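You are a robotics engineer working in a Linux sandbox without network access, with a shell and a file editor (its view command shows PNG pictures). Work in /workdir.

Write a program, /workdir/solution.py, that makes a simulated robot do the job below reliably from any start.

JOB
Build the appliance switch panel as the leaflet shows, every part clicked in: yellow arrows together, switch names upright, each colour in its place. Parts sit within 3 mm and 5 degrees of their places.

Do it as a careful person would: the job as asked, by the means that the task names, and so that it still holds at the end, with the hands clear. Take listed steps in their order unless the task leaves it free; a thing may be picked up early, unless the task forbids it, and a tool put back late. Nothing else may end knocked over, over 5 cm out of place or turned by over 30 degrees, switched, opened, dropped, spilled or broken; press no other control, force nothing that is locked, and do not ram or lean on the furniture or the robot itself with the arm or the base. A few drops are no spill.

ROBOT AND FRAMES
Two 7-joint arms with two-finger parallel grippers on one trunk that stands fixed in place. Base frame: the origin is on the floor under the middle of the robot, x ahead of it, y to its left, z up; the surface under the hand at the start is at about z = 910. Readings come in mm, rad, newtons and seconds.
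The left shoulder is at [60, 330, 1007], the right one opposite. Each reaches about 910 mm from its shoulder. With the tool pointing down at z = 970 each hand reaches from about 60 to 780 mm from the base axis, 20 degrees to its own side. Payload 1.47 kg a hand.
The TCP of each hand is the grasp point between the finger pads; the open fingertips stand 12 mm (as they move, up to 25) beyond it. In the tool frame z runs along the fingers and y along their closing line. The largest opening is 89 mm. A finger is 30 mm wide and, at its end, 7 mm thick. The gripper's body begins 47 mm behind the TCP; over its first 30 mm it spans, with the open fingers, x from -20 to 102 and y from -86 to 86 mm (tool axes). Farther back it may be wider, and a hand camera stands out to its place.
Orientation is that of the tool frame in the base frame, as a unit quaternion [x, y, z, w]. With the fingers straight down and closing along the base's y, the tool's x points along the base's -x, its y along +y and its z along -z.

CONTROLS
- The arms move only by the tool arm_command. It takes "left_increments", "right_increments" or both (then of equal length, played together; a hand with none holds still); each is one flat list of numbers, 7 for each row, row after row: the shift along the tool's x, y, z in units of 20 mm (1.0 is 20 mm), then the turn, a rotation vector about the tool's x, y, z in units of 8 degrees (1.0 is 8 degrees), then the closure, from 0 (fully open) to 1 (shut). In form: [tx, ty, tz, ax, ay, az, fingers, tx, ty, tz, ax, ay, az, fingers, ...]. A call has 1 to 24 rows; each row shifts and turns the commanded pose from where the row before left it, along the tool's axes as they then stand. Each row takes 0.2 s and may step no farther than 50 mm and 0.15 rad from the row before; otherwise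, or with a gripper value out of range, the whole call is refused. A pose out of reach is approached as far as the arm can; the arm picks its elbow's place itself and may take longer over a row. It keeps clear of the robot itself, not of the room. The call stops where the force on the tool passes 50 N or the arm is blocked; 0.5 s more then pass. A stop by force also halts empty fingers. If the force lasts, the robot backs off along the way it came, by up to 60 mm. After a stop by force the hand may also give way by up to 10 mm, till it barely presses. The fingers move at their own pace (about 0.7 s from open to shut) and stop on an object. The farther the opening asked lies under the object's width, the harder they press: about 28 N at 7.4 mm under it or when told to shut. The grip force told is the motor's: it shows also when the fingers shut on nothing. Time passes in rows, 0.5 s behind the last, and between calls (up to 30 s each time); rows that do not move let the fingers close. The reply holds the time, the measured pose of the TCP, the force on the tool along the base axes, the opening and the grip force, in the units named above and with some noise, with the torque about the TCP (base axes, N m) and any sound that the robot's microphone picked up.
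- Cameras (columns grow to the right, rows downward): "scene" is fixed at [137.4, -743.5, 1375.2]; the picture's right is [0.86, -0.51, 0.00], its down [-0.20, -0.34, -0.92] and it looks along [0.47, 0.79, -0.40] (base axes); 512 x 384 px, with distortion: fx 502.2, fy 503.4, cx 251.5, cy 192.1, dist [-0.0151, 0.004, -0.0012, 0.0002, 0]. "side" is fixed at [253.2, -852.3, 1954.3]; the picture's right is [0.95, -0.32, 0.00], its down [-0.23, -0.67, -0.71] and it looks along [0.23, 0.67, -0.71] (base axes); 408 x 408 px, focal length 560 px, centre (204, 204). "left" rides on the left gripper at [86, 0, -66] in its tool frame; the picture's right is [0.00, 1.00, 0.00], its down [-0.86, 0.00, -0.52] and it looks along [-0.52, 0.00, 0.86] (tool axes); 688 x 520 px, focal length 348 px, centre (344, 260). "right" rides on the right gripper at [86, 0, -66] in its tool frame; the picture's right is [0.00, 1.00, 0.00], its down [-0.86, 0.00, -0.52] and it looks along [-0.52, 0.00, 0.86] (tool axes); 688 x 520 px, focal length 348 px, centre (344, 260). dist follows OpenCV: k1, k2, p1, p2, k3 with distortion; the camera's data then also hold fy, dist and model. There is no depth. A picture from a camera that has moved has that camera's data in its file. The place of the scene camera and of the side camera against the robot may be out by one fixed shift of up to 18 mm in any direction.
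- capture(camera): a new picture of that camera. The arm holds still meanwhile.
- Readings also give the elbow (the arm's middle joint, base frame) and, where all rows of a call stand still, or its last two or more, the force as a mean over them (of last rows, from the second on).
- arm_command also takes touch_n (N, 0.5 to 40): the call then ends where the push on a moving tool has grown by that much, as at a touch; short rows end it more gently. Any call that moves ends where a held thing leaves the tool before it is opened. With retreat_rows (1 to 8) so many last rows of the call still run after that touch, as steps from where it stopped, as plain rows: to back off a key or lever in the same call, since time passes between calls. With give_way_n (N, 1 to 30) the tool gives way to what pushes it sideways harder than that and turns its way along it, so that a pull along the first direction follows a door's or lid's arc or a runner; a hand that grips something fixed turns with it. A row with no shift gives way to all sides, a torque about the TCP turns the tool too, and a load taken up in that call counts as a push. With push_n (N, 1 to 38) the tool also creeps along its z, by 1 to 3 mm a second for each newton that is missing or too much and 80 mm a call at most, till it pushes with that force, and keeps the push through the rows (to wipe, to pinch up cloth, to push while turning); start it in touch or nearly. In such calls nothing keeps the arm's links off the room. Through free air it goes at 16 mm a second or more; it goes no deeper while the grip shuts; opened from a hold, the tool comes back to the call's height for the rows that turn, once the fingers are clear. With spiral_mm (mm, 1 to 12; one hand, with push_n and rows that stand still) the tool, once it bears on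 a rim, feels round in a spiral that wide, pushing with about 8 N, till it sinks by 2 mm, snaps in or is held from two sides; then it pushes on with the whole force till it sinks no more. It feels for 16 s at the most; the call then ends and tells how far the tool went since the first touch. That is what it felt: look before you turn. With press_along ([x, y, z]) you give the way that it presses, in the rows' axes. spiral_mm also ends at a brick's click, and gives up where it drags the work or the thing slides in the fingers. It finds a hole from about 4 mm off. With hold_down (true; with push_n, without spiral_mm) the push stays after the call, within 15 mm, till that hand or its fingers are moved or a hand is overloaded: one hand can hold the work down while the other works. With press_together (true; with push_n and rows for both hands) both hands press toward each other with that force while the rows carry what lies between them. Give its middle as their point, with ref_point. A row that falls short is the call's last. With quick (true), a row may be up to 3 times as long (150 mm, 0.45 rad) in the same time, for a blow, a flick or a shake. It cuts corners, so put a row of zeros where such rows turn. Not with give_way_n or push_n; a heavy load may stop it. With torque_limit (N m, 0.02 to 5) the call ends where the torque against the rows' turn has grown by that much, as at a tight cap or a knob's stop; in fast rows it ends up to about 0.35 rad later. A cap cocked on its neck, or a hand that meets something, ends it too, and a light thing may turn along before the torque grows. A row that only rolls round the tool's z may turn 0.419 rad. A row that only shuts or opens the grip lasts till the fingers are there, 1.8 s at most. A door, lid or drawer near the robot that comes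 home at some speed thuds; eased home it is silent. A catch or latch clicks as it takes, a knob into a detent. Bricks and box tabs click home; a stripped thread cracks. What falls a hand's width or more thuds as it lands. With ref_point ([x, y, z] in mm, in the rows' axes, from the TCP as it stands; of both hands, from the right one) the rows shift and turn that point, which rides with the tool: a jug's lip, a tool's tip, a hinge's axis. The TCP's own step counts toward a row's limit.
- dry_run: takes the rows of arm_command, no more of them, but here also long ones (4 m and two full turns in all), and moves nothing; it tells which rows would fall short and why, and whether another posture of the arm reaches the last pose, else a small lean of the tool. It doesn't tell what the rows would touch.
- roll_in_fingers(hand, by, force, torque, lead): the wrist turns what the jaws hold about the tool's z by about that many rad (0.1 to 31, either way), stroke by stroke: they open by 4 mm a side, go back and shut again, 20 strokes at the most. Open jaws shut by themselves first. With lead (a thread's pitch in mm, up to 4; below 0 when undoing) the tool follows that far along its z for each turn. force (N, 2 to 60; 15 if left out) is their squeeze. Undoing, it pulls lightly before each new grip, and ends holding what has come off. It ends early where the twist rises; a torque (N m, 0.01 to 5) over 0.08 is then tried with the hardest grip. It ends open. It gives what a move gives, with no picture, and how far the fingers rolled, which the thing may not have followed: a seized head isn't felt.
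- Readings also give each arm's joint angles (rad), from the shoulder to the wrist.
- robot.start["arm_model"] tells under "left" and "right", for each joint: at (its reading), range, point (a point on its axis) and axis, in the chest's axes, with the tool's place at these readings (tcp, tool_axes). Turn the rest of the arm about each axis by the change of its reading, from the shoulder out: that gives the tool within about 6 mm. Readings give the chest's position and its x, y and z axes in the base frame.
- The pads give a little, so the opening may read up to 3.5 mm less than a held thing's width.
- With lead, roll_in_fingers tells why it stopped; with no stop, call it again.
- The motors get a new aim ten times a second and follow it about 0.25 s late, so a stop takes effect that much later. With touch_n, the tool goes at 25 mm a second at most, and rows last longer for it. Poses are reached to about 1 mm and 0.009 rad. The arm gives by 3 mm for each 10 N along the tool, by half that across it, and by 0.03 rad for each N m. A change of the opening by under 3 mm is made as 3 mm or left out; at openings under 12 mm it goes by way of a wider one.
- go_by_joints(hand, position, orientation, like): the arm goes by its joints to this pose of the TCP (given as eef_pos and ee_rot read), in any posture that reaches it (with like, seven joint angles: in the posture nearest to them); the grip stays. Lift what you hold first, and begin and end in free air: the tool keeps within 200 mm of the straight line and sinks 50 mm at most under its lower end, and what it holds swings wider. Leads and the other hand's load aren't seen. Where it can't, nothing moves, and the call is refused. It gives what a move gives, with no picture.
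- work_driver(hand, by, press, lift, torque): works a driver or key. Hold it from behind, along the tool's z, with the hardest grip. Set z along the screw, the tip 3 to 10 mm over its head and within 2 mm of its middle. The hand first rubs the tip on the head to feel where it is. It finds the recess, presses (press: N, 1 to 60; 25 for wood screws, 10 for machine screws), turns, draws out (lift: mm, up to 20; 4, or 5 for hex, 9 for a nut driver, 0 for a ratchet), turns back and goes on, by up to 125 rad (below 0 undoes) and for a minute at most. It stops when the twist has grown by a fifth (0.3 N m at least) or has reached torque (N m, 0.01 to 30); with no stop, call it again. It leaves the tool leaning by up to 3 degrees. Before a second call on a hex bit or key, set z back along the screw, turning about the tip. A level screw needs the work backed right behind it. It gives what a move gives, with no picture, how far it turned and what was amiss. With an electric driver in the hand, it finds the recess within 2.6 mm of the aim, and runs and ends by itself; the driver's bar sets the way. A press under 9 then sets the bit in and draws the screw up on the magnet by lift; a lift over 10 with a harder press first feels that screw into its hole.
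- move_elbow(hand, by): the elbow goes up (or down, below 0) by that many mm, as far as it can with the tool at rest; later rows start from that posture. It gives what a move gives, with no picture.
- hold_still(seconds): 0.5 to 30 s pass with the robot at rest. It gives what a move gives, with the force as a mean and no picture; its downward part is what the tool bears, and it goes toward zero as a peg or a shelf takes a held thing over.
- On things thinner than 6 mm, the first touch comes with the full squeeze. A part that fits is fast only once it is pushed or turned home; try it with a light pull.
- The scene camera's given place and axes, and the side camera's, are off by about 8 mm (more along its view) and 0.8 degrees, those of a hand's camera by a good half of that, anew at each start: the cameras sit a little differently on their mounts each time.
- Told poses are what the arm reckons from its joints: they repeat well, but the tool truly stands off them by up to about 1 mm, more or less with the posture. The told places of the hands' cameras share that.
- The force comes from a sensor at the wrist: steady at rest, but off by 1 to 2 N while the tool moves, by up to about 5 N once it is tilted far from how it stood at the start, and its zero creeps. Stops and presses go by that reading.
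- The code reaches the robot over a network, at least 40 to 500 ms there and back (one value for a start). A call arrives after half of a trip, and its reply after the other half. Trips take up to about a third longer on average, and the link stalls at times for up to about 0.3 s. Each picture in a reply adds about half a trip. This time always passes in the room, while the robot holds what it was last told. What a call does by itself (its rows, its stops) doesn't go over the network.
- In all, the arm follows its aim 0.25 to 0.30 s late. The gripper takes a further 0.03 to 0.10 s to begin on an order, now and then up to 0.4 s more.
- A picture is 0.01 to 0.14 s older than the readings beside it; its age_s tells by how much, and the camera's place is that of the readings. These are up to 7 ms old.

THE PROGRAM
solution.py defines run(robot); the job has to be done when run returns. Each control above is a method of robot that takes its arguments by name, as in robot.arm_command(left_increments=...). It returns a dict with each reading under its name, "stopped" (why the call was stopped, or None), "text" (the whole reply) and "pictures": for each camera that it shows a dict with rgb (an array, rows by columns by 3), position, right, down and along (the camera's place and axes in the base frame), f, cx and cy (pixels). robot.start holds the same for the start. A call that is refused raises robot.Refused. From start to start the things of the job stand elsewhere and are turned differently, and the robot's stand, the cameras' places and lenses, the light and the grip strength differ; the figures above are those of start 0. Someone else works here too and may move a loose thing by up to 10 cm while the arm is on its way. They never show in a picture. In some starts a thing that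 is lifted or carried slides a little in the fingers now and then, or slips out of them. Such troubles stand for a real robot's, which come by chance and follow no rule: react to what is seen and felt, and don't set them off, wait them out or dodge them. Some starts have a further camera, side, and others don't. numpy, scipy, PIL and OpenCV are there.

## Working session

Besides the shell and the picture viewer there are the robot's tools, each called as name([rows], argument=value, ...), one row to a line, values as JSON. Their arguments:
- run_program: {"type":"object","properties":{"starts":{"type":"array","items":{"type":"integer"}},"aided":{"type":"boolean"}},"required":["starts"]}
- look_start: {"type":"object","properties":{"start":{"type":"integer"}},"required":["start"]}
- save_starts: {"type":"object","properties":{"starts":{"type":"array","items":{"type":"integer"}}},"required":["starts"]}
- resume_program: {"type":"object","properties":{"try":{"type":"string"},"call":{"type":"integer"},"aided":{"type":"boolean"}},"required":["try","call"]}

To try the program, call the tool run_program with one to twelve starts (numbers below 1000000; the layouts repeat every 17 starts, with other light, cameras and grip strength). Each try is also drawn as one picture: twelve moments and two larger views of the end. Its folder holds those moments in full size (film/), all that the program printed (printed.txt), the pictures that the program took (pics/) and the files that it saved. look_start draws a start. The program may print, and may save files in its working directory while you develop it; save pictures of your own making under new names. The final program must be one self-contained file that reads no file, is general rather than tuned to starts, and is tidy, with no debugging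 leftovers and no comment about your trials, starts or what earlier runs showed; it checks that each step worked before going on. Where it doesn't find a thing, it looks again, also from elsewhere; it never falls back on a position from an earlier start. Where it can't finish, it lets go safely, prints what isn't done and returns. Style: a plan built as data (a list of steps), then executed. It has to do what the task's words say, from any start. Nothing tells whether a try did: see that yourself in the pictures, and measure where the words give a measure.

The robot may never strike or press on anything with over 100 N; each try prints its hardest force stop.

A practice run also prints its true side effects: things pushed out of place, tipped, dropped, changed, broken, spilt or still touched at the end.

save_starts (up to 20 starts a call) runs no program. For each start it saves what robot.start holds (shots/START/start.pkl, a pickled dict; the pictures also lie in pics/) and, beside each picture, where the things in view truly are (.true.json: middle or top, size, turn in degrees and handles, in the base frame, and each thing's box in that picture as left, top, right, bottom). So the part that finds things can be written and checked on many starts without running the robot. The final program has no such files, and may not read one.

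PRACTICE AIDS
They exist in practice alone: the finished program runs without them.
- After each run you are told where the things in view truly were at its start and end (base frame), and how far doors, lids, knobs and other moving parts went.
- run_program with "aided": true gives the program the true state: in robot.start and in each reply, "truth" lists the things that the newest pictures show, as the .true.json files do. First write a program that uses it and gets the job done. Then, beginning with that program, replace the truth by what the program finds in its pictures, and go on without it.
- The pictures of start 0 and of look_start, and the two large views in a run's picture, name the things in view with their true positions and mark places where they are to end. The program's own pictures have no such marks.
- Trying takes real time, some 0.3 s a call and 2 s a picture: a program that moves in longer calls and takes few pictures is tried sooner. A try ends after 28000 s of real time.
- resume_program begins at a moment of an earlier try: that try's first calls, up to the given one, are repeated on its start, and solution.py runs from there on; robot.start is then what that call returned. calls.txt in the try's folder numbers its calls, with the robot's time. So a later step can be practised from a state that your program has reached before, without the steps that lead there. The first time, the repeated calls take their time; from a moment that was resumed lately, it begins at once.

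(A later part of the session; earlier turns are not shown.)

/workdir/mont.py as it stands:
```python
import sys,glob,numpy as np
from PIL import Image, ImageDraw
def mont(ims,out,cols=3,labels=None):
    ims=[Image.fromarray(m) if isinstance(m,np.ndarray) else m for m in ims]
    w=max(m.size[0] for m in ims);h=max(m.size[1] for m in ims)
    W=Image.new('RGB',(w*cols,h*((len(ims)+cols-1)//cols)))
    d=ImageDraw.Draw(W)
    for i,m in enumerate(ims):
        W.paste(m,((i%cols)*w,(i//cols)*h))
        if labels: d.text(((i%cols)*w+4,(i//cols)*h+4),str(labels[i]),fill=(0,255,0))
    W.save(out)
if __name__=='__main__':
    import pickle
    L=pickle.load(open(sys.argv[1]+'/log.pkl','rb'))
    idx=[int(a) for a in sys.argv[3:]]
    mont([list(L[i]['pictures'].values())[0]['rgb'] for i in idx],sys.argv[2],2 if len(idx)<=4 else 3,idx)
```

```bash
cd /workdir; sed -n 1,330p src/p4.py
```

```text
# ------------------------------------------------------------------------------------ the robot

class Setback(Exception):
    """Something is not as expected, so that the table has to be looked over again."""


class Slip(Setback):
    """The part has left the fingers."""


class Rig:
    """The robot, of which one arm works while the other rests."""

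    def __init__(self, robot):
        self.robot, self.readings, self.arm = robot, robot.start, ARMS[1]
        self.cameras = {arm: Camera() for arm in ARMS}
        self.asked = {arm: WIDE_OPEN for arm in ARMS}
        self.load = None   # what the fingers hold, with its pose in the tool's frame
        self.clicked = False

    def read(self, name):
        return np.array(self.readings[f"{self.arm.name}_{name}"], float)

    @property
    def tool(self):
        return pose(Rotation.from_quat(self.read("ee_rot")).as_matrix(), self.read("eef_pos"))

    def call(self, control, **arguments):
        try:
            reply = getattr(self.robot, control)(**arguments)
        except self.robot.Refused as refusal:
            raise Setback(f"{control} was refused: {refusal}") from None
        self.clicked |= any(line.startswith("heard") and "snap" in line for line in reply["text"].splitlines())
        self.readings = {**self.readings, **reply}
        if self.load and self.read("opening") < 5:
            self.load = None
            raise Slip("the part slipped out of the fingers")
        return reply

    def rows(self, steps, **guards):
        """Runs steps given in the tool's axes, in mm and rad; tells whether they all ran."""
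        closure = np.full((len(steps), 1), 1 - self.asked[self.arm] / WIDE_OPEN)
        rows = np.c_[steps / np.repeat([20, np.radians(8)], 3), closure].ravel().tolist()
        return not self.call("arm_command", **{self.arm.name + "_increments": rows}, **guards)["stopped"]

    def line(self, target, step=20, **guards):
        gap = difference(target, self.tool)
        count = int(np.clip(max(length(gap[:3]) / step, length(gap[3:]) / 0.1) + 1, 1, 24))
        way = nudged(self.tool, gap * np.linspace(0, 1, count + 1)[:, None])
        return self.rows(np.array([difference(at, np.eye(4)) for at in inverse(way[:-1]) @ way[1:]]), **guards)

    def settle(self, target, within, tries=3):
        """Goes to a pose nearby; small corrections are halved, since the arm overshoots them."""
        for _ in range(tries):
            gap = difference(target, self.tool)
            miss = max(length(gap[:3]), 60 * length(gap[3:]))
            if miss > within:
                self.line(target if miss > 2.5 else nudged(self.tool, 0.55 * gap), 10)

    def feel(self, target, force, within):
        """Goes toward a pose until something is touched; tells whether it got close to the pose."""
        for _ in range(2):
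            if self.line(target, 2.5, touch_n=force) or length(target[:3, 3] - self.tool[:3, 3]) < within:
                return True
        return False

    def rise(self, height):
        self.line(shift(z=height) @ self.tool, 15)

    def push(self, force, way, count, sideways=0.0, **guards):
        """Presses along a direction for so many rows, each of which may also step sideways."""
        axes = self.tool[:3, :3]
        steps = np.c_[np.broadcast_to(sideways, (count, 3)) @ axes, np.zeros((count, 3))]
        self.rows(steps, push_n=force, press_along=(way @ axes).tolist(), **guards)

    def push_home(self, way):
        """Presses ever harder until it clicks, giving way to the force that this builds up sideways."""
        for force in (12, 17, 22, 26, 30, 34, 38, 38):
            if not self.clicked:
                felt = self.read("force")
                self.push(force, way, 5, (felt - dot(felt, way) * way) / 25)
        if not self.clicked:
            self.line(pose(place=2.5 * way) @ self.tool, 0.5)

    def ease(self, way):
        """Takes the force off after a push."""
        for _ in range(3):
            self.push(1, way, 5)
            if abs(dot(self.read("force"), way)) < 5:
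                break

    def fingers(self, opening):
        if opening != self.asked[self.arm]:
            self.asked[self.arm] = opening
            self.load = None if opening else self.load
            self.rows(np.zeros((2, 6)))

    def travel(self, target, things):
        """Goes by the joints to a pose in free air, on a way that keeps clear of the things."""
        angles, strain = self.arm.postures(target[None])
        route = strain[0] < np.inf and joint_route(self.arm, self.read("joint angles"), angles[0],
                                                   float(self.read("opening")), things, self.load)
        if not route:
            raise Setback("there is no free way for the arm")
        for start, end in zip(route, route[1:]):
            for angles in np.linspace(start, end, 2 + int(np.abs(end - start)[:6].max()))[1:]:
                at = self.arm.links(angles)[2]
                if self.call("go_by_joints", hand=self.arm.name, position=at[:3, 3].tolist(), like=angles.tolist(),
                             orientation=Rotation.from_matrix(at[:3, :3]).as_quat().tolist())["stopped"]:
                    raise Setback("the arm was stopped on its way")

    def turning(self, tools):
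        """How far the tool has to turn to get to each pose, from 0 to 4 for a half turn."""
        return 3 - np.einsum("nij,ij->n", tools[:, :3, :3], self.tool[:3, :3])

    def use(self, arm, things):
        if arm is not self.arm:
            self.travel(self.arm.rest, things)
            self.arm = arm

    def look(self):
        picture = self.call("capture", camera=self.arm.name)["pictures"][self.arm.name]
        return View(picture, self.cameras[self.arm], self.tool, float(self.read("opening")))


# ------------------------------------------------------------------------------------ the table

# Where the left camera surveys from: its place, and the hand's turn and tilt. The right one mirrors it.
SURVEY = [(420, 200, 1210, 180, 31), (560, 420, 1190, 180, 31), (730, 420, 1190, 180, 31),
          (730, 230, 1190, 180, 31), (730, 40, 1190, 180, 31), (560, 40, 1190, 180, 31),
          (560, 230, 1190, 180, 31), (540, 290, 1170, 270, 8), (540, 100, 1170, 90, 8), (520, 150, 1220, 10, -22)]
NEAR_SURVEY = [(490, 100, 1180, 180, 3), (490, 350, 1180, 180, 3)]   # where parts are set down
UNEXPLORED = Thing(Shape([block((330, 900), 700, (0, 120)), block((800, 1100), 700, (0, 280))]), shift(z=TABLE))
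USUAL_HEIGHTS = {FRAME: TABLE + 28, PLATE: TABLE + 33}
BOARD_PLACES = {FRAME: (-210, -40), PLATE: (215, -40)}


def heading(at):
    return np.degrees(np.arctan2(at[1, 0], at[0, 0]))


def level(at, height):
    return shift(*at[:2, 3], height) @ turn(Z, heading(at))


class Scene:
    """What is known about the things on the table."""

    def __init__(self, rig):
        self.rig = rig
        self.panel = None   # the box with all that is clicked into it
        self.fixtures, self.loose = [], []
        self.spots = []   # bare places on the table

    def things(self, but=None):
        if self.panel is None:
            return [TABLE_TOP, UNEXPLORED]
        return [TABLE_TOP, *self.fixtures, *self.cover(but)]

    def cover(self, but=None):
        """The things that may hide another one."""
        return [thing for thing in (self.panel, *self.loose) if thing is not but]

    def on_panel(self, part):
        return length(part.middle[:2] - self.panel.pose[:2, 3]) < 100 and part.middle[2] > TABLE + 70

    def survey(self, wanted, again):
        """Looks the table over and finds the panel and the parts of the wanted shapes."""
        rig, views, stations = self.rig, [], NEAR_SURVEY * again + SURVEY
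        aside = shift(*RANDOM.uniform(-25, 5, 2) * again)
        for arm in sorted(ARMS, key=lambda arm: arm is not rig.arm):
            rig.use(arm, self.things())
            rig.fingers(WIDE_OPEN)
            for x, y, z, yaw, tilt in stations:
                lens = aside @ shift(x, y * arm.side, z) @ turn(Z, yaw * arm.side) @ turn(Y, tilt) @ DOWNWARD
                rig.travel(lens @ shift(*-LENS[:3, 3]), self.things())
                views.append(rig.look())
            learn_wood(rig.cameras[arm], views[-len(SURVEY):])
        self.interpret(views, wanted)

    def interpret(self, views, wanted):
        panel, sheets = self.find_panel_and_sheets(views, [shape for shape in (FRAME, PLATE) if shape in wanted])
        if not self.fixtures:
            self.fixtures = [self.find_board(views, sheets, panel), self.find_leaflet(views, panel)]
        known, middle = [panel, self.fixtures[1], *sheets], self.fixtures[0].pose[1, 3]
        area = (230, 860), (middle - 570, middle + 620)
        for shape in (MODULE, CARRIER):
            known += find_parts(shape, wanted.count(shape), views, known, area)
        self.panel, self.loose = panel, known[2:]
        for part in self.loose[len(sheets):]:
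            self.read_name(part, views)
        spots = grid((315, 345, 375), np.arange(-360, 361, 40), (TABLE,))
        bare = foreignness(views, [], (spots[:, None] + grid((-30, 0, 30), (-30, 0, 30), (0,))).reshape(-1, 3))
        self.spots = spots[bare.reshape(len(spots), -1).mean(1) < -0.2]

    def find_panel_and_sheets(self, views, shapes):
        """Finds the large things; the first time, that also shows how the cameras sit on their mounts."""
        overhead = [view for view in views if view.told[2, 2] < -0.98 and view.told[0, 3] < 650]
        if self.panel is None:
            panel = find_large(BOX, overhead, shift(z=TABLE + 94), np.arange(0, 90, 6))
            face_arrow(panel, views, [0, 90, 180, 270])
        else:
            area = [(place - 120, place + 120) for place in self.panel.pose[:2, 3]]
            stance = pose(self.panel.pose[:3, :3], (0, 0, self.panel.pose[2, 3]))
            panel = find_large(self.panel.shape, overhead, stance, np.arange(-30, 31, 5), area, 6)
        sheets = [find_large(shape, overhead, shift(z=USUAL_HEIGHTS[shape]), np.arange(0, 180, 6)) for shape in shapes]
        for sheet in sheets:
            sheet.pose = level(sheet.pose, USUAL_HEIGHTS[sheet.shape])
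        beliefs = [stiffness(5, 3)] + [stiffness((5, 5, 0.5), (0.2, 0.2, 3))] * len(sheets)
        align([panel, *sheets], views, beliefs, (14, 12, 10, 8, 6, 4, 3, 3),
              cameras=list(self.rig.cameras.values()) if self.panel is None else [])
        for view in views:
            view.maps.clear()
        if agreement(panel, views) < 0.6:
            raise Setback("the box is not seen clearly")
        for sheet in sheets:
            for height in (TABLE + 24, TABLE + 12, TABLE + 40, panel.pose[2, 3] + 12):
                if agreement(sheet, views, [panel]) < 0.7:
                    trial = find_large(sheet.shape, overhead, shift(z=height), np.arange(0, 180, 6), leans=6)
                    align([trial], views, [stiffness(8, 8)], (8, 6, 4, 3, 3), [panel])
                    sheet.pose = max(sheet, trial, key=lambda one: agreement(one, views, [panel])).pose
            sheet.name = "grid frame" if sheet.shape is FRAME else "face plate"
        return panel, [sheet for sheet in sheets if agreement(sheet, views, [panel]) > 0.55]

    @staticmethod
    def find_board(views, sheets, panel):
        """The parts board, starting from the frame and the plate that lie on its rails."""
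        if not sheets:
            raise Setback("the parts board is not seen")
        trials = []
        for sheet in sheets:
            at = level(sheet.pose, TABLE + 9) @ turn(Z, 180 * (sheet.pose[0, 1] < 0))
            trials.append(Thing(BOARD, at @ shift(*np.negative(BOARD_PLACES[sheet.shape]))))
            align(trials[-1:], views, [stiffness((1, 1, 0.1), (0.01, 0.01, 0.3))], (4, 3), [panel, *sheets])
        return max(trials, key=lambda trial: agreement(trial, views, [panel, *sheets], 2))

    @staticmethod
    def find_leaflet(views, panel):
        facing = [view for view in views if view.told[0, 3] > 650 or view.told[0, 2] > 0.3]
        leaflet = find_large(LEAFLET, facing, shift(z=TABLE) @ turn(X, 63.3), np.arange(-110, -69, 2),
                             ((700, 950), (-300, 300)), 6)
        align([leaflet], facing, [stiffness((10, 10, 0.5), (0.5, 0.5, 3))], (12, 8, 5, 3), [panel])
        return leaflet

    def search_panel(self, shape, seat):
        """Looks for a small part that has fallen onto the panel, or has been left in its opening."""
        panel, middle = self.panel, self.panel.pose[:3, 3]
        panel.views = []
        for _ in range(3):
            self.look_at(panel, middle, 220)
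        trials = [Thing(shape, panel.pose @ shift(x, seat[1], seat[2] + 1)) for x in range(seat[0], 26, 5)]
        for trial in trials:
            align([trial], panel.views, [stiffness(2, 2)], (4, 3, 2), [panel])
        trials.append(find_small(shape, panel.views, near(middle, 78, middle[2] + np.array([0, 11])), [panel])[0])
        scores = [agreement(trial, panel.views, [panel]) for trial in trials]
        if max(scores) > 0.75:
            self.loose.append(trials[np.argmax(scores)])

    def read_name(self, part, views):
        """Reads from the pictures which part it is and which way round; tells whether they show it well."""
        if part.shape is FRAME:
            return face_arrow(part, views, [0, 180], [self.panel])
        reader = {MODULE: read_face, CARRIER: read_colour}.get(part.shape)
        return reader is None or reader(part, views, self.cover(part))

    def look_at(self, thing, point, distance):
        """Takes a close picture of a thing: of its front if that is still unread, and from a new side."""
        rig = self.rig
        for farther in (1, 1.3, 1.6):
            tools, sights = viewpoints(point, distance * farther, self.things(thing))
            costs = crowding(tools, gripper_blocks(WIDE_OPEN), [thing], 18) + RANDOM.uniform(0, 0.1, len(tools))
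            costs += 0.6 * (1 - sights[:, 2]) + 1.5 * (not thing.sure) * (1 - np.minimum(sights @ thing.pose[:3, 2], 0.8))
            for view in thing.views:
                costs += 6 * np.maximum(sights @ unit(view.pose[:3, 3] - point) - 0.65, 0)
            costs = np.array([costs + effort(arm, tools, 30, self.things())
                              + (0.08 * rig.turning(tools) if arm is rig.arm else 0.45) for arm in ARMS])
            if np.isfinite(costs).any():
                arm, best = np.unravel_index(costs.argmin(), costs.shape)
                rig.use(ARMS[arm], self.things())
                rig.travel(tools[best], self.things())
                rig.fingers(WIDE_OPEN)
                thing.views.append(rig.look())
                return
        raise Setback("there is no place to look from")

    def inspect(self, part):
        """Measures where a part lies, and reads its name, in close pictures from two sides."""
        small, cover = part.shape in SIDE_GRIPS, self.cover(part)
        while len(part.views) < 2:
            self.look_at(part, part.middle + 20 * Z * self.on_panel(part), 165 if small else 230)
        align([part], part.views, [stiffness(2, 4) if small else stiffness(2, 1)], (6, 4, 3, 2), cover)
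        if small:
            lowest = carry(part.pose, part.shape.corners)[:, 2].min()
            places = near(part.middle, 12) if lowest < TABLE + 20 else near(part.middle, 12, (lowest,))
            found = find_small(part.shape, part.views, places, cover)[0]
            if agreement(found, part.views, cover) > agreement(part, part.views, cover) + 0.04:
                part.sure &= dot(found.pose[:3, 2], part.pose[:3, 2]) > 0.9
                part.pose = found.pose @ turn(Z, 180 * (dot(found.pose[:3, 1], part.pose[:3, 1]) < 0))
        if agreement(part, part.views, cover) < 0.6:
            raise Setback(f"the {part.name or 'part'} is not where it was")
        part.sure |= self.read_name(part, part.views)

    def inspect_box(self):
        """Measures the empty box and reads its arrow in close pictures."""
        box = self.panel
        while len(box.views) < 2 or not box.sure:
            if len(box.views) > 4:
                raise Setback("the box's arrow is not seen")
            self.look_at(box, box.pose[:3, 3], 210)
            align([box], box.views, [stiffness(2, 1)], (6, 4, 3, 2))
            box.sure = face_arrow(box, box.views, [0, 90, 180, 270])
        if agreement(box, box.views) < 0.6:
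            raise Setback("the box is not where it was")

    def track_panel(self, view, held):
        """Follows the panel, which gives a little as parts are pressed into it."""
        steps = np.arange(-9, 10, 3)
        guesses = chain(self.panel.pose, pose(place=grid(steps, steps, (0,))), turn(Z, np.arange(-4, 5, 2)))
        if refit(self.panel, guesses, view, stiffness((1, 1, 0.3), (0.15, 0.15, 0.5)), [held]) < 0.6:
            raise Setback("the panel is not where it was")

    def free_places(self, part, attitude):
        """Poses in which a part can be set down on the bare table, and a cost for each."""
        others = [*self.fixtures, *self.cover(part)]
        room = gaps(pose(place=self.spots), np.array([block(1, 1, (5, 6))]), others, 150).min(1)
        costs = np.maximum(110 - room, 0) / 60 + np.abs(np.abs(self.spots[:, 1]) - 160) / 600
        costs[room < 45] = np.inf
        chosen = []
```

```bash
cd /workdir; sed -n 331,700p src/p4.py
```

```text
        while len(chosen) < 5 and np.isfinite(costs).any():
            chosen.append((self.spots[costs.argmin()], costs.min()))
            costs[length(self.spots - chosen[-1][0]) < 100] = np.inf
        if not chosen:
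            raise Setback("there is no free place on the table")
        spots, costs = map(np.array, zip(*chosen))
        poses = chain(pose(place=spots), resting(part.shape, turn(Z, np.arange(0, 360, 20)) @ attitude))
        return poses, np.repeat(costs, len(poses) // len(spots)) + RANDOM.uniform(0, 0.05, len(poses))

    def table_moves(self, part, at, attitudes, sorts):
        """The moves that bring a part from a pose onto the bare table, with the first sort of grip that can."""
        targets = [self.free_places(part, attitude) for attitude in attitudes]
        for grips in sorts:
            found = [move for places, costs in targets
                     for move in moves(at, places, grips, self.things(part), target_costs=costs)]
            if found:
                return sorted(found, key=lambda move: move.cost)
        return []

    def rough_move(self, part):
        """A move that brings a part out of a tight place onto the bare table, lying as it does."""
        attitude = pose(part.pose[:3, :3])
        found = [move for grips in rough_grips(part) for move in self.table_moves(part, part.pose, [attitude], [grips])[:1]]
        return min(found, key=lambda move: move.cost, default=None)


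# -------------------------------------------------------------------------------------- the job

@dataclass(eq=False)
class Step:
    name: str
    shape: Shape
    seat: tuple   # where the part's front ends up, from the middle of the box's rim
    aim: float = 0   # how far along x beside its seat the part enters, clear of the wall or its neighbour
    snug: float = 0   # how far along x it is then pushed, to line it up against them

    @property
    def yaws(self):
        """The ways round that the part may go in."""
        return [0] if self.shape is FRAME or "switch" in self.name else [0, 180]


PLAN = [
    Step("grid frame", FRAME, (0, 0, 0)),
    Step("red switch", MODULE, (-25, 33, 11), 1, -1.8),
    Step("blue switch", MODULE, (0, 33, 11), 1, -1.8),
    Step("black switch", MODULE, (25, 33, 11), 0.4),
    Step("fuse module", MODULE, (-25, -33, 11), 1, -1.8),
    Step("fuse module", MODULE, (0, -33, 11), 1, -1.8),
    Step("fuse module", MODULE, (25, -33, 11), 0.4),
    Step("face plate", PLATE, (0, 0, 10)),
    Step("brown fuse carrier", CARRIER, (-25, -33, 22)),
    Step("black fuse carrier", CARRIER, (0, -33, 22)),
    Step("red fuse carrier", CARRIER, (25, -33, 22)),
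]

# How far above its seat a part enters its opening, and how far above it is clear of its neighbours.
ENTRY = {FRAME: 5, MODULE: 26, PLATE: 11, CARRIER: 14}
CLEAR = {FRAME: 5, MODULE: 37, PLATE: 15, CARRIER: 14}
HOVER = 20
STANDING, LYING = np.eye(4)[None], turn(Y, [90, -90])
RUB = np.diff([(i / 8 * np.cos(0.75 * i), i / 8 * np.sin(0.75 * i), 0) for i in range(25)], axis=0)   # a small spiral
MOST_SETBACKS, MOST_ROUNDS = 10, 24


def best_pair(found, onward, count):
    """Of so many moves to different targets, the one that is easiest together with the move onward."""
    totals = {}
    for move in found:
        target = tuple(move.target.ravel().round(1))
        if len(totals) < count and target not in totals:
            totals[target] = [(move.cost + then.cost, move) for then in onward(move.target)[:1]]
    return min(sum(totals.values(), []), key=lambda pair: pair[0], default=(0, None))[1]


class Builder:
    def __init__(self, robot):
        self.rig = Rig(robot)
        self.scene = Scene(self.rig)
        self.undone = list(PLAN)
        self.origin = None   # the part in the hand, where it was picked up, and with which grips

    def work(self):
        """Takes the steps of the plan in their order, and looks again after each setback."""
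        for setbacks in range(MOST_SETBACKS + 1):
            try:
                self.let_go()
                self.scene.survey([step.shape for step in self.undone], again=setbacks > 0)
                while self.undone:
                    self.install(self.undone[0])
            except Setback as setback:
                print(f"Setback: {setback}.")
            if not self.undone:
                break
        try:
            self.let_go()
            self.rig.travel(self.rig.arm.rest, self.scene.things())
        except Setback as setback:
            print(f"The hand did not get to its rest: {setback}.")

    def install(self, step):
        """Brings one part to its seat, by way of the table if it has to be gripped anew."""
        if step.shape is FRAME:
            self.scene.inspect_box()
        for _ in range(MOST_ROUNDS):
            part = self.likeliest(step)
            if len(part.views) < 2:
                self.scene.inspect(part)
                continue
            part, move, homing = self.next_move(part, step)
            if not self.pick(part, move):
                self.done(part, step)
            elif homing:
                self.insert(part, step, move)
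            else:
                self.set_down(part, move.target)
            if step not in self.undone:
                return
        raise Setback(f"the {step.name} does not go in")

    def done(self, part, step):
        self.scene.loose.remove(part)
        self.scene.panel.shape = joined(self.scene.panel.shape, part.shape, np.array(step.seat))
        self.undone.remove(step)
        print(f"The {step.name} is clicked in.")

    def likeliest(self, step):
        """The loose part that is most likely to be the one that a step needs."""
        def candidates():
            return [part for part in self.scene.loose
                    if part.shape is step.shape and (part.name == step.name or not part.sure)]

        if not candidates() and step.shape in SIDE_GRIPS:
            self.scene.search_panel(step.shape, step.seat)
        if not candidates():
            raise Setback(f"the {step.name} is not to be seen")
        return max(candidates(), key=lambda part: (part.name == step.name, not part.name,
                                                   round(part.pose[2, 2]), -part.middle[0]))

    def next_move(self, part, step):
        """The best move for a part: home, else upright onto the table, else down on its side in a handier
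        way, else just out into the open; failing that, a move that gets a neighbour out of its way.

        Gives the part to be moved, the move and whether it goes home.
        """
        scene, sorts = self.scene, SIDE_GRIPS.get(part.shape)
        seat, grips = scene.panel.pose @ shift(*step.seat), HOME_GRIPS[part.shape]

        def home(at):
            found = [moves(at, (seat @ way)[None], replace(grips, poses=way @ grips.poses), scene.things(part),
                           CLEAR[part.shape] + HOVER, homing=True) for way in turn(Z, step.yaws)]
            return sorted(sum(found, []), key=lambda move: move.cost)

        found = home(part.pose) if part.sure and part.pose[2, 2] > 0.8 else []
        if found:
            return part, found[0], True
        if sorts:
            move = best_pair(scene.table_moves(part, part.pose, STANDING, sorts[:3]), home, 16)
            if not move:
                found = scene.table_moves(part, part.pose, LYING, sorts)
                move = best_pair(found[::len(found) // 40 + 1],
                                 lambda at: scene.table_moves(part, at, STANDING, sorts[:1]), 12)
            move = move or scene.rough_move(part)
            if move:
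                return part, move, False
        others = [other for other in scene.loose if other is not part and other.shape in SIDE_GRIPS
                  and gaps(other.pose[None], other.shape.blocks, [part], 60).min() < 60]
        for other in sorted(others, key=lambda other: length(other.middle - part.middle)):
            scene.inspect(other)
            found = scene.table_moves(other, other.pose, LYING, SIDE_GRIPS[other.shape])
            move = found[0] if found else scene.rough_move(other)
            if move:
                return other, move, False
        raise Setback(f"no grip on the {step.name} is free")

    def pick(self, part, move):
        """Grips a part and lifts it. Gives False if it turns out to be fast in the panel."""
        rig, scene, grips = self.rig, self.scene, move.grips
        rig.use(move.arm, scene.things())
        rig.fingers(grips.opening)
        rig.travel(shift(z=PICK_LIFT) @ part.pose @ move.grip, scene.things())
        view, cover = rig.look(), scene.cover(part)
        belief = stiffness(1, 2) if part.shape in SIDE_GRIPS else stiffness(1, 0.5)
        align([part], [*part.views, view], [belief], (4, 3, 2), cover)
        if agreement(part, [view], cover, 2.5) < 0.45:
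            raise Setback(f"the {part.name or 'part'} is no longer there")
        tool, part.views = part.pose @ move.grip, []
        rig.settle(shift(z=PICK_LIFT - 10) @ tool, 1, 2)
        if not rig.feel(tool, 6, 1.5):
            raise Setback("the fingers met something")
        rig.settle(tool, 0.8, 2)
        rig.fingers(0)
        if not (grips.width - 5 if grips.square else 9) < rig.read("opening") < grips.width + 5:
            rig.fingers(grips.opening)
            raise Setback("the fingers did not close on the part")
        rig.load, self.origin = Thing(part.shape, inverse(rig.tool) @ part.pose), (part, part.pose, grips)
        if scene.on_panel(part) and not rig.feel(shift(z=8) @ tool, 6, 3):
            rig.line(tool)
            rig.fingers(grips.opening)
            rig.rise(PICK_LIFT)
            return False
        rig.load.pose = inverse(move.grip)
        rig.rise(PICK_LIFT)
        return True

    def check_hold(self, view):
        """Finds how the part sits in the fingers now; gives it as a thing in the room."""
        load, tool = self.rig.load, self.rig.tool
        held, pads = Thing(load.shape, tool @ load.pose), shift(z=fingertip(view.opening) - 5)
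        swings = np.arange(-30, 31, 5) * (1 if load.shape in SIDE_GRIPS else 0.5)
        guesses = chain(tool @ pads, pose(place=grid(np.arange(-9, 10, 1.5), (0,), np.arange(-3, 13, 1.5))),
                        turn(Y, swings), inverse(pads) @ load.pose)
        refit(held, guesses, view, stiffness((1, 0.4, 0.5), (0.5, 1.5, 0.5), tool[:3, :3]))
        load.pose = inverse(tool) @ held.pose
        return held

    def set_down(self, part, target):
        """Sets the part in the hand down at a pose, lets go and takes a picture of it."""
        rig, things, grips = self.rig, self.scene.things(part), self.origin[2]
        planned = target @ inverse(rig.load.pose)
        rig.travel(shift(z=PICK_LIFT) @ planned, things)
        if grips.square:
            self.check_hold(rig.look())
        tool = target @ inverse(rig.load.pose)
        if np.isinf(crowding(tool[None], grips.gripper, things, 0) + effort(rig.arm, tool[None], 0, things))[0]:
            lowest = [carry(at, part.shape.corners)[:, 2].min() for at in (target, planned @ rig.load.pose)]
            tool = shift(z=lowest[0] - lowest[1]) @ planned
        rig.line(shift(z=12) @ tool, 15)
        rig.feel(shift(z=-8) @ tool, 2.5, 11)
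        part.pose, part.sure = rig.tool @ rig.load.pose, part.sure and grips.square
        rig.fingers(grips.opening)
        rig.rise(PICK_LIFT)
        part.views = [rig.look()]

    def insert(self, part, step, move):
        """Sets the part in the hand into its seat and presses it home."""
        rig, panel, held = self.rig, self.scene.panel, self.rig.load
        seat, down, rig.clicked = inverse(panel.pose) @ move.target, -panel.pose[:3, 2], False
        rig.travel(shift(z=CLEAR[step.shape] + HOVER) @ move.target @ move.grip, self.scene.things(part))
        try:
            if self.lower(step, seat) and not rig.clicked:
                rig.push(8, down, 6, step.snug * panel.pose[:3, 0] / 6)
                rig.push_home(down)
            rig.ease(down)
            rig.fingers(move.grips.width + 7)
        except Slip:
            print(f"The {step.name} left the fingers over its seat.")
        part.pose = rig.tool @ held.pose
        try:
            rig.rise(30)
            if not rig.clicked:
                self.press(part, step)
        finally:
            if rig.clicked:
                self.done(part, step)

    def lower(self, step, seat):
        """Lowers the part in the hand into its opening; tells whether it is deep enough to be pushed home.

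        The plate only goes down until it touches, since the fingers that hold it stand on the modules.
        """
        rig, panel, shape = self.rig, self.scene.panel, step.shape

        def tool_at(height):
            return panel.pose @ shift(step.aim, 0, height) @ seat @ inverse(rig.load.pose)

        def above(height):
            return not rig.clicked and (inverse(panel.pose @ seat) @ rig.tool @ rig.load.pose)[2, 3] > height

        for _ in range(3):
            view = rig.look()
            self.scene.track_panel(view, self.check_hold(view))
            along, down = panel.pose[:3, 0], -panel.pose[:3, 2]
            rig.settle(tool_at(CLEAR[shape] + 4), 0.5)
            rig.push(5, down, min(CLEAR[shape] // 2 + 8, 24))
            if shape is PLATE:
                return False
            if above(ENTRY[shape] - 2):
                rig.push(10, down, 2, spiral_mm=4)
            for side in (1.5, -3):
                if above(5):
                    rig.push(5, down, 10, side * along / 10)
            if not above(0.7 * ENTRY[shape]):
                return not above(5)
            rig.ease(down)
            rig.line(tool_at(CLEAR[shape] + HOVER), 10)
        raise Setback(f"the {step.name} does not find its opening")

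    def press(self, part, step):
        """Presses a part that lies in its seat with the fingertips, and rubs it in if it is caught.

        On a module they stand apart, to either side of its rocker or its slot.
        """
        rig, seat = self.rig, self.scene.panel.pose @ shift(*step.seat)
        touches, down = top_grips(32 * (step.shape is MODULE), (0,), 0), -seat[:3, 2]
        tools = seat @ touches.poses
        tool = tools[np.argmin(touches.costs + effort(rig.arm, tools, 45, [TABLE_TOP]) + 0.1 * rig.turning(tools))]

        def height():
            return dot(tool[:3, 3] - rig.tool[:3, 3], down)

        rig.fingers(touches.opening)
        rig.travel(shift(z=45) @ tool, self.scene.things())
        if rig.feel(pose(place=-16 * down) @ tool, 5, 2):
            rig.settle(pose(place=-16 * down) @ tool, 0.7, 2)
            rig.push(6, down, 14)
            for way in (RUB, -RUB):
                if height() > 3.2 and not rig.clicked:
                    rig.push(5, down, len(way), way)
                    rig.push(6, down, 8, -way.sum(0) / 8)
            part.pose = seat @ shift(z=max(height(), 0))
            if -3 < height() < 4:
                rig.push_home(down)
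            rig.ease(down)
        rig.rise(35)

    def let_go(self):
        """Puts back what the hand holds, and lifts the hand clear."""
        rig = self.rig
        if rig.tool[2, 3] < TABLE + 190:
            rig.rise(40)
        if rig.load:
            self.set_down(*self.origin[:2])


def run(robot):
    builder = Builder(robot)
    builder.work()
    if builder.undone:
        print("Not done: " + ", ".join(step.name for step in builder.undone) + ".")
    else:
        print("The panel is built.")
```

```bash
cd /workdir; cat dbg.py; cat ed.py m.py rl.py; ls runs; du -sh runs; df -h /workdir | tail -1; free -m; nproc
```

```text
# ======================= debug harness (not part of the final file)
import time as _t, pickle as _pk, traceback as _tb
np.set_printoptions(precision=1, suppress=True, linewidth=220)
_T0=_t.time(); _N=[0,0]; _TRUTH={}; _PICS=[]; _LOG=open('dbg.txt','w'); _print=print
def _p(*a):
    _print('%4.0f'%(_t.time()-_T0),*a,file=_LOG,flush=True)
def print(*a): _p('#####',*a); _print('[%d]'%_N[0],*a)
_call=Rig.call
def _c(self,control,**k):
    _N[0]+=1; r=None
    try:
        r=_call(self,control,**k); return r
    finally:
        R=self.readings; h=self.arm.name
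        if control=='capture' and r:
            self._truth=r.get('truth') or []
        else:
            ex={a:b for a,b in k.items() if a in('touch_n','push_n','spiral_mm')}
            n=len(k.get(h+'_increments',[]))//7
            notes=[x[:70] for x in R['text'].split('\n') if x.startswith(('heard','the ')) ]
            _p('    c%d'%_N[0],h[0],control[:3],n or '',ex or '',np.array(R[h+'_eef_pos']),'F',np.array(R[h+'_force']),'o',R[h+'_opening'],(R['stopped'] or '')[18:90],notes or '',
               ('dq %.2f'%np.abs(np.array(R[h+'_joint angles'])-k['like']).max()) if 'like' in k else '')
Rig.call=_c
_look=Rig.look
def _l(self):
    v=_look(self); v.n=_N[1]; _N[1]+=1; v.truth=self._truth; v.hand=self.arm.name
    _PICS.append(dict(n=v.n,hand=v.hand,jpg=cv2.imencode('.png',v.rgb)[1] if 0 else None,told=v.told,tool=v.tool,opening=v.opening,truth=v.truth,call=_N[0]))
    _p('    c%d'%_N[0],'PIC',v.n); return v
Rig.look=_l
def _err(t,views):
    tr=[x for v in views[-1:] for x in v.truth]
    if not tr: return ''
    key={FRAME:'grid',PLATE:'plate',MODULE:'module',CARRIER:'carrier'}.get(t.shape,'back box')
    tr=[x for x in tr if key in x['name']]
    if not tr: return ''
    mid=t.middle if key!='back box' else carry(t.pose,np.array([[0,0,-42.5]]))[0]
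    x=min(tr,key=lambda x:length(mid-x['centre']))
    return 'TRUE %s d%s tilt %.0f/%s yaw %.1f/%s'%(x['name'],mid+t.pose[:3,2]*2*('switch' in x['name'])-x['centre'],np.degrees(np.arccos(min(t.pose[2,2],1))),x['tilt'],heading(t.pose),x['yaw'])
def _ov(tag,v,things):
    im=v.rgb.copy()
    for t,col in zip(things,((0,255,0),(255,0,255),(0,200,255))*9):
        P=carry(t.pose,t.shape.points); ok=~v.hidden(P,things)
        for q in v.project(P)[ok]: cv2.circle(im,(int(q[0]*8),int(q[1]*8)),7,col,-1,cv2.LINE_AA,3)
    cv2.putText(im,'%d %s'%(v.n,tag),(4,16),0,.55,(0,255,0),2); cv2.imwrite('ov_%03d_%s.jpg'%(v.n,tag),im[...,::-1],[1,88])
def _wrap(cls,name,after=None):
    f=getattr(cls,name)
    def g(self,*a,**k):
        _p(name,*[x.name for x in a if isinstance(x,(Thing,Step))]); r=None
        try: r=f(self,*a,**k); return r
        finally:
            if after:
                try: after(self,r,*a)
                except Exception: _p(_tb.format_exc())
    setattr(cls,name,g)
def _a_int(s,r,views,w):
    _p('  mounts',[difference(c.mount,np.eye(4))*(1,1,1,57,57,57) for c in s.rig.cameras.values()],'spots',len(s.spots))
    _STATE.append(([c.mount for c in s.rig.cameras.values()],[(c.wood_tint,c.wood_light) for c in s.rig.cameras.values()]))
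    if s.panel:
        class V: truth=[x for v in views for x in v.truth]
        for t in [s.panel]+s.loose+s.fixtures: _p('  ',t.name,t.middle,'%.0f'%heading(t.pose),'%.2f'%agreement(t,best_views(views,t.middle,[]) or views,[o for o in s.cover(t) if o is not t]),_err(t,[V]) if t not in s.fixtures else '')
        for v in views[5:7]+views[15:17]: _ov('survey',v,[s.panel]+s.loose+s.fixtures)
_STATE=[]; MOST_SETBACKS=6
_wrap(Scene,'interpret',_a_int)
def _a_ins(s,r,t):
    _p('  ->',t.name,t.sure,t.middle,'z',np.round(t.pose[:3,2],2).tolist(),'agr',np.array([agreement(t,[v],s.cover(t)) for v in t.views])*100,_err(t,t.views))
    for v in t.views[:2]: _ov('insp',v,[t])
_wrap(Scene,'inspect',_a_ins)
_ib=Scene.inspect_box
def _ib2(s):
    n=len(s.panel.views); _ib(s); t=s.panel
    if len(t.views)>n:
        _p('  box',t.pose[:3,3],'agr',np.array([agreement(t,[v]) for v in t.views])*100,_err(t,t.views))
        for v in t.views: _ov('box',v,[t])
Scene.inspect_box=_ib2
def _a_nm(s,r,*a):
    if r:
        part,m,h=r; A=part.pose@m.grip; B=m.target@m.grip
        _p('  MOVE',part.name,'HOME' if h else 'up' if m.target[2,2]>.9 else 'lying',m.arm.name,'cost %.1f'%m.cost,'w %.0f/%.0f'%(m.grips.width,m.grips.opening),'' if m.grips.square else 'ROUGH','tilt %.0f -> %.0f'%tuple(np.degrees(np.arccos(-T[2,2]))*np.sign(T[2,0]+1e-6) for T in(A,B)),m.target[:3,3])
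_wrap(Builder,'next_move',_a_nm)
for _n in('pick','set_down','insert','press','let_go'): _wrap(Builder,_n)
_wrap(Scene,'search_panel')
_ch=Builder.check_hold
def _ch2(s,v):
    old=s.rig.load.pose; _PICS[v.n]['hold']=([FRAME,PLATE,MODULE,CARRIER].index(s.rig.load.shape),old); t=_ch(s,v); d=difference(s.rig.load.pose,old)*(1,1,1,57,57,57)
    _p('  hold',d,'agr %.2f'%agreement(t,[v]),_err(t,[v])); _ov('hold',v,[t]); return t
Builder.check_hold=_ch2
_tp=Scene.track_panel
def _tp2(s,v,held):
    old=s.panel.pose; _PICS[v.n]['panel']=(old,len(s.panel.shape.blocks),held.pose)
    try: _tp(s,v,held)
    finally:
        t=s.panel; _p('  panel',difference(t.pose,old)*(1,1,1,57,57,57),'agr %.2f'%agreement(t,[v],[held],2),_err(t,[v])); _ov('hold',v,[held,t])
Scene.track_panel=_tp2
_al=align
def align(things,views,beliefs,reaches=(4,3,2),others=(),cameras=()):
    import sys; fn=sys._getframe(1).f_code.co_name; old=things[0].pose
    _al(things,views,beliefs,reaches,others,cameras)
    if fn in('pick',):
        t=things[0]; _p('  align',fn,difference(t.pose,old)*(1,1,1,57,57,57),'agr %.2f'%agreement(t,views[-1:],others,2.5 if fn=='pick' else 2),_err(t,views))
        _ov(fn,views[-1],[t]+(list(others) if fn!='pick' else []))
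_run=run
def run(robot):
    try: _run(robot)
    except Exception: print(_tb.format_exc())
    _pk.dump((_PICS,_STATE),open('pics.pkl','wb')); _print('calls',_N,'real %.0f'%(_t.time()-_T0))
def sub(f,a,b):
    s=open(f).read(); assert s.count(a)==1,(f,a,s.count(a)); open(f,'w').write(s.replace(a,b))
def between(f,a,z,b):
    s=open(f).read(); assert s.count(a)==1,(f,a,s.count(a)); i=s.index(a); j=s.index(z,i+len(a)); open(f,'w').write(s[:i]+b+s[j:])
import sys,glob
from PIL import Image
from mont import mont
d=glob.glob('runs/%03d_*'%int(sys.argv[1]) if sys.argv[1].isdigit() else 'runs/'+sys.argv[1])[0]
fs=[sorted(glob.glob(d+'/ov_%03d*%s*.jpg'%(int(a.split('_')[0]),(a.split('_')+[''])[1])))[0] for a in sys.argv[2:]]
mont([Image.open(f) for f in fs],'v/m.png',2 if len(fs)<=4 else 3)
import time,sys,pickle,glob,json
exec(''.join(open(f'src/p{i}.py').read() for i in(1,2,3,4)))
from PIL import Image
from mont import mont
np.set_printoptions(precision=1,suppress=True,linewidth=200)
class Run:
    def __init__(s,n):
        s.d=glob.glob('runs/%03d_*'%n if isinstance(n,int) else 'runs/'+n)[0]; s.pics,s.state=pickle.load(open(s.d+'/pics.pkl','rb'))[:2]
        s.cams={}
        for i,h in enumerate(('left','right')):
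            c=s.cams[h]=Camera(); c.mount=s.state[0][0][i]; c.wood_tint,c.wood_light=s.state[0][1][i]
        s.files=[(np.array(json.load(open(f))['position']),f[:-5]+'.png') for f in sorted(glob.glob(s.d+'/pics/*.json')) if 'true' not in f and ('left' in f or 'right' in f)]
    def view(s,n):
        p=s.pics[n]; T=p['told']; c=[(abs(i-n-2),f) for i,(q,f) in enumerate(s.files) if length(q-T[:3,3])<0.06]; f=min(c)[1]
        v=View(dict(rgb=np.array(Image.open(f).convert('RGB')),position=T[:3,3],right=T[:3,0],down=T[:3,1],along=T[:3,2],f=347.5,cx=344,cy=260),s.cams[p['hand']],p['tool'],p['opening']); v.truth=p['truth']; v.n=n; v.info=p; return v
def draw(v,things):
    im=v.rgb.copy()
    for t,col in zip(things,((0,255,0),(255,0,255),(0,200,255))*9):
        P=carry(t.pose,t.shape.points); ok=~v.hidden(P,things)
        for q in v.project(P)[ok]: cv2.circle(im,(int(q[0]*8),int(q[1]*8)),9,col,-1,cv2.LINE_AA,3)
    return im
002_start2
003_start0
004_start0
005_start8
006_start8
007_start8
008_start17
008_start18
008_start19
008_start20
008_start21
008_start22
008_start23
008_start24
008_start25
009_start26
009_start27
009_start28
009_start29
009_start30
009_start31
009_start32
009_start33
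010_start8
011_start8
012_start8
013_start8
014_start8
015_start8
016_start8
017_start8
018_start8
019_start35
019_start37
019_start38
020_start35
021_start37
022_start37
023_start35
024_start37
025_start35
026_start34
026_start35
026_start36
026_start37
026_start38
026_start39
026_start41
026_start45
026_start47
026_start48
026_start49
026_start50
3.0G	runs
/dev/vda        252G  4.4G   77G   6% /
               total        used        free      shared  buff/cache   available
Mem:            3984         309        3758          13          80        3674
Swap:              0           0           0
2
```

```bash
cd /workdir; for s in 34 35 36 37 38 39 41 45 47 48 49 50; do echo "== $s"; ls runs/026_start$s | grep -v ov_ | tr '\n' ' '; echo; cut -c1-220 runs/026_start$s/printed.txt | head -60; done
```

```text
== 34
calls.txt dbg.txt film film.png pics pics.pkl printed.txt solution.py 
[96] The grid frame is clicked in.
[151] The red switch is clicked in.
[239] The blue switch is clicked in.
[314] The black switch is clicked in.
[332] Setback: go_by_joints was refused: it found no way there; nothing moved.
[514] The fuse module is clicked in.
[598] The fuse module is clicked in.
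[655] The fuse module is clicked in.
[691] The face plate is clicked in.
solution.py:1688: RuntimeWarning: invalid value encountered in arccos
  _p('  MOVE',part.name,'HOME' if h else 'up' if m.target[2,2]>.9 else 'lying',m.arm.name,'cost %.1f'%m.cost,'w %.0f/%.0f'%(m.grips.width,m.grips.opening),'' if m.grips.square else 'ROUGH','tilt %.0f -> %.0f'%tuple(np.de
[835] Setback: the fingers met something.
[917] Setback: the brown fuse carrier is not to be seen.
[1012] Setback: the brown fuse carrier is not to be seen.
[1145] Setback: no grip on the brown fuse carrier is free.
[1296] Setback: the brown fuse carrier is not to be seen.
[1392] Setback: the brown fuse carrier is not to be seen.
[1395] Not done: brown fuse carrier, black fuse carrier, red fuse carrier.
calls [1395, 350] real 5701
== 35
calls.txt dbg.txt film film.png pics pics.pkl printed.txt solution.py 
[81] The grid frame is clicked in.
[170] The red switch is clicked in.
[234] Setback: the part slipped out of the fingers.
[332] The blue switch is clicked in.
[348] Setback: the part slipped out of the fingers.
[420] Setback: the black switch is not where it was.
[553] The black switch is clicked in.
[608] The fuse module is clicked in.
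[678] The fuse module is clicked in.
[694] Setback: go_by_joints was refused: it found no way there; nothing moved.
[821] The fuse module is clicked in.
[860] The face plate is clicked in.
[912] The brown fuse carrier is clicked in.
[1018] Setback: the black fuse carrier does not find its opening.
[1102] Setback: the black fuse carrier is not to be seen.
[1222] Setback: the black fuse carrier does not find its opening.
[1232] Not done: black fuse carrier, red fuse carrier.
calls [1232, 293] real 4536
== 36
calls.txt dbg.txt film film.png pics pics.pkl printed.txt solution.py 
[83] The grid frame is clicked in.
[157] The red switch is clicked in.
[247] The blue switch is clicked in.
[304] The black switch is clicked in.
[334] The fuse module is clicked in.
[388] The fuse module is clicked in.
[475] The fuse module is clicked in.
[516] The face plate is clicked in.
[580] Setback: the brown fuse carrier does not find its opening.
[711] Setback: no grip on the brown fuse carrier is free.
solution.py:1688: RuntimeWarning: invalid value encountered in arccos
  _p('  MOVE',part.name,'HOME' if h else 'up' if m.target[2,2]>.9 else 'lying',m.arm.name,'cost %.1f'%m.cost,'w %.0f/%.0f'%(m.grips.width,m.grips.opening),'' if m.grips.square else 'ROUGH','tilt %.0f -> %.0f'%tuple(np.de
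[867] Setback: go_by_joints was refused: it found no way there; nothing moved.
[1057] Setback: no grip on the brown fuse carrier is free.
[1188] Setback: no grip on the brown fuse carrier is free.
[1338] The brown fuse carrier is clicked in.
[1338] Setback: no grip on the black fuse carrier is free.
[1472] The black fuse carrier is clicked in.
[1553] Setback: the red fuse carrier is not to be seen.
[1556] Not done: red fuse carrier.
calls [1556, 372] real 5421
== 37
calls.txt dbg.txt film film.png pics pics.pkl printed.txt solution.py 
[87] The grid frame is clicked in.
[144] The red switch is clicked in.
[249] The blue switch is clicked in.
[304] The black switch is clicked in.
[372] The fuse module is clicked in.
[425] The fuse module is clicked in.
[500] The fuse module is clicked in.
[534] The face plate is clicked in.
[540] Setback: the brown fuse carrier is not where it was.
[624] Setback: the brown fuse carrier is not to be seen.
[708] Setback: the brown fuse carrier is not to be seen.
[802] Setback: the brown fuse carrier is not to be seen.
[888] Setback: the brown fuse carrier is not to be seen.
[969] Setback: the brown fuse carrier is not to be seen.
[1049] Setback: the brown fuse carrier is not to be seen.
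[1052] Not done: brown fuse carrier, black fuse carrier, red fuse carrier.
calls [1052, 284] real 3094
== 38
calls.txt dbg.txt film film.png pics printed.txt solution.py 
[90] The grid frame is clicked in.
[175] The red switch is clicked in.
[206] The blue switch is clicked in.
[236] Setback: the black switch is not where it was.
[333] The black switch is clicked in.
[392] The fuse module is clicked in.
[468] The fuse module is clicked in.
[545] The fuse module is clicked in.
[580] The face plate is clicked in.
[606] Setback: no grip on the brown fuse carrier is free.
== 39
calls.txt dbg.txt film film.png pics printed.txt solution.py 
== 41
calls.txt dbg.txt film film.png pics pics.pkl printed.txt solution.py 
[72] Setback: go_by_joints was refused: it found no way there; nothing moved.
[181] The grid frame is clicked in.
[253] Setback: the red switch is not to be seen.
[341] The red switch is clicked in.
[397] The blue switch is clicked in.
[428] The black switch is clicked in.
[459] The fuse module is clicked in.
[501] Setback: go_by_joints was refused: it found no way there; nothing moved.
[582] Setback: the fuse module is not where it was.
[701] The fuse module is clicked in.
[756] The fuse module is clicked in.
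[790] The face plate is clicked in.
[950] Setback: the brown fuse carrier does not find its opening.
[1070] Setback: the brown fuse carrier does not find its opening.
[1219] Setback: no grip on the brown fuse carrier is free.
[1221] Not done: brown fuse carrier, black fuse carrier, red fuse carrier.
calls [1221, 296] real 4384
== 45
calls.txt dbg.txt film film.png pics printed.txt solution.py 
== 47
calls.txt dbg.txt film film.png pics pics.pkl printed.txt solution.py 
[90] The grid frame is clicked in.
[139] The red switch is clicked in.
[209] The blue switch is clicked in.
[234] Setback: go_by_joints was refused: it found no way there; nothing moved.
[327] Setback: go_by_joints was refused: it found no way there; nothing moved.
[420] Setback: go_by_joints was refused: it found no way there; nothing moved.
[513] Setback: go_by_joints was refused: it found no way there; nothing moved.
[660] The black switch is clicked in.
[733] The fuse module is clicked in.
[786] The fuse module is clicked in.
[807] Setback: go_by_joints was refused: it found no way there; nothing moved.
[808] Setback: go_by_joints was refused: it found no way there; nothing moved.
[809] Setback: go_by_joints was refused: it found no way there; nothing moved.
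[810] The hand did not get to its rest: go_by_joints was refused: it found no way there; nothing moved.
[810] Not done: fuse module, face plate, brown fuse carrier, black fuse carrier, red fuse carrier.
calls [810, 205] real 2924
== 48
calls.txt dbg.txt film film.png pics pics.pkl printed.txt solution.py 
[84] The grid frame is clicked in.
[131] Setback: go_by_joints was refused: it found no way there; nothing moved.
[254] The red switch is clicked in.
[306] The blue switch is clicked in.
[363] The black switch is clicked in.
[392] The fuse module is clicked in.
[451] The fuse module is clicked in.
[529] The fuse module is clicked in.
[566] The face plate is clicked in.
[623] The brown fuse carrier is clicked in.
[1055] Setback: the black fuse carrier does not go in.
[1178] Setback: no grip on the black fuse carrier is free.
[1574] Setback: no grip on the black fuse carrier is free.
[1757] Setback: no grip on the black fuse carrier is free.
[1985] Setback: no grip on the black fuse carrier is free.
[2464] The black fuse carrier is clicked in.
[2589] Setback: no grip on the red fuse carrier is free.
[2592] Not done: red fuse carrier.
calls [2592, 449] real 10072
== 49
calls.txt dbg.txt film film.png pics pics.pkl printed.txt solution.py 
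[74] Setback: go_by_joints was refused: it found no way there; nothing moved.
[183] The grid frame is clicked in.
[269] The red switch is clicked in.
[321] Setback: go_by_joints was refused: it found no way there; nothing moved.
[323] Setback: the part slipped out of the fingers.
[436] Setback: go_by_joints was refused: it found no way there; nothing moved.
[528] Setback: go_by_joints was refused: it found no way there; nothing moved.
[622] Setback: go_by_joints was refused: it found no way there; nothing moved.
[714] Setback: go_by_joints was refused: it found no way there; nothing moved.
[725] Not done: blue switch, black switch, fuse module, fuse module, fuse module, face plate, brown fuse carrier, black fuse carrier, red fuse carrier.
calls [725, 200] real 1927
== 50
calls.txt dbg.txt film film.png pics pics.pkl printed.txt solution.py 
[135] The grid frame is clicked in.
[189] The red switch is clicked in.
[206] Setback: go_by_joints was refused: it found no way there; nothing moved.
[329] The blue switch is clicked in.
[389] The black switch is clicked in.
[447] The fuse module is clicked in.
[462] Setback: go_by_joints was refused: it found no way there; nothing moved.
[584] The fuse module is clicked in.
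[598] Setback: go_by_joints was refused: it found no way there; nothing moved.
[738] The fuse module is clicked in.
[774] The face plate is clicked in.
[847] Setback: the brown fuse carrier does not find its opening.
[999] Setback: no grip on the brown fuse carrier is free.
[1098] Setback: the brown fuse carrier is not to be seen.
[1228] Setback: no grip on the brown fuse carrier is free.
[1231] Not done: brown fuse carrier, black fuse carrier, red fuse carrier.
calls [1231, 308] real 4570
```

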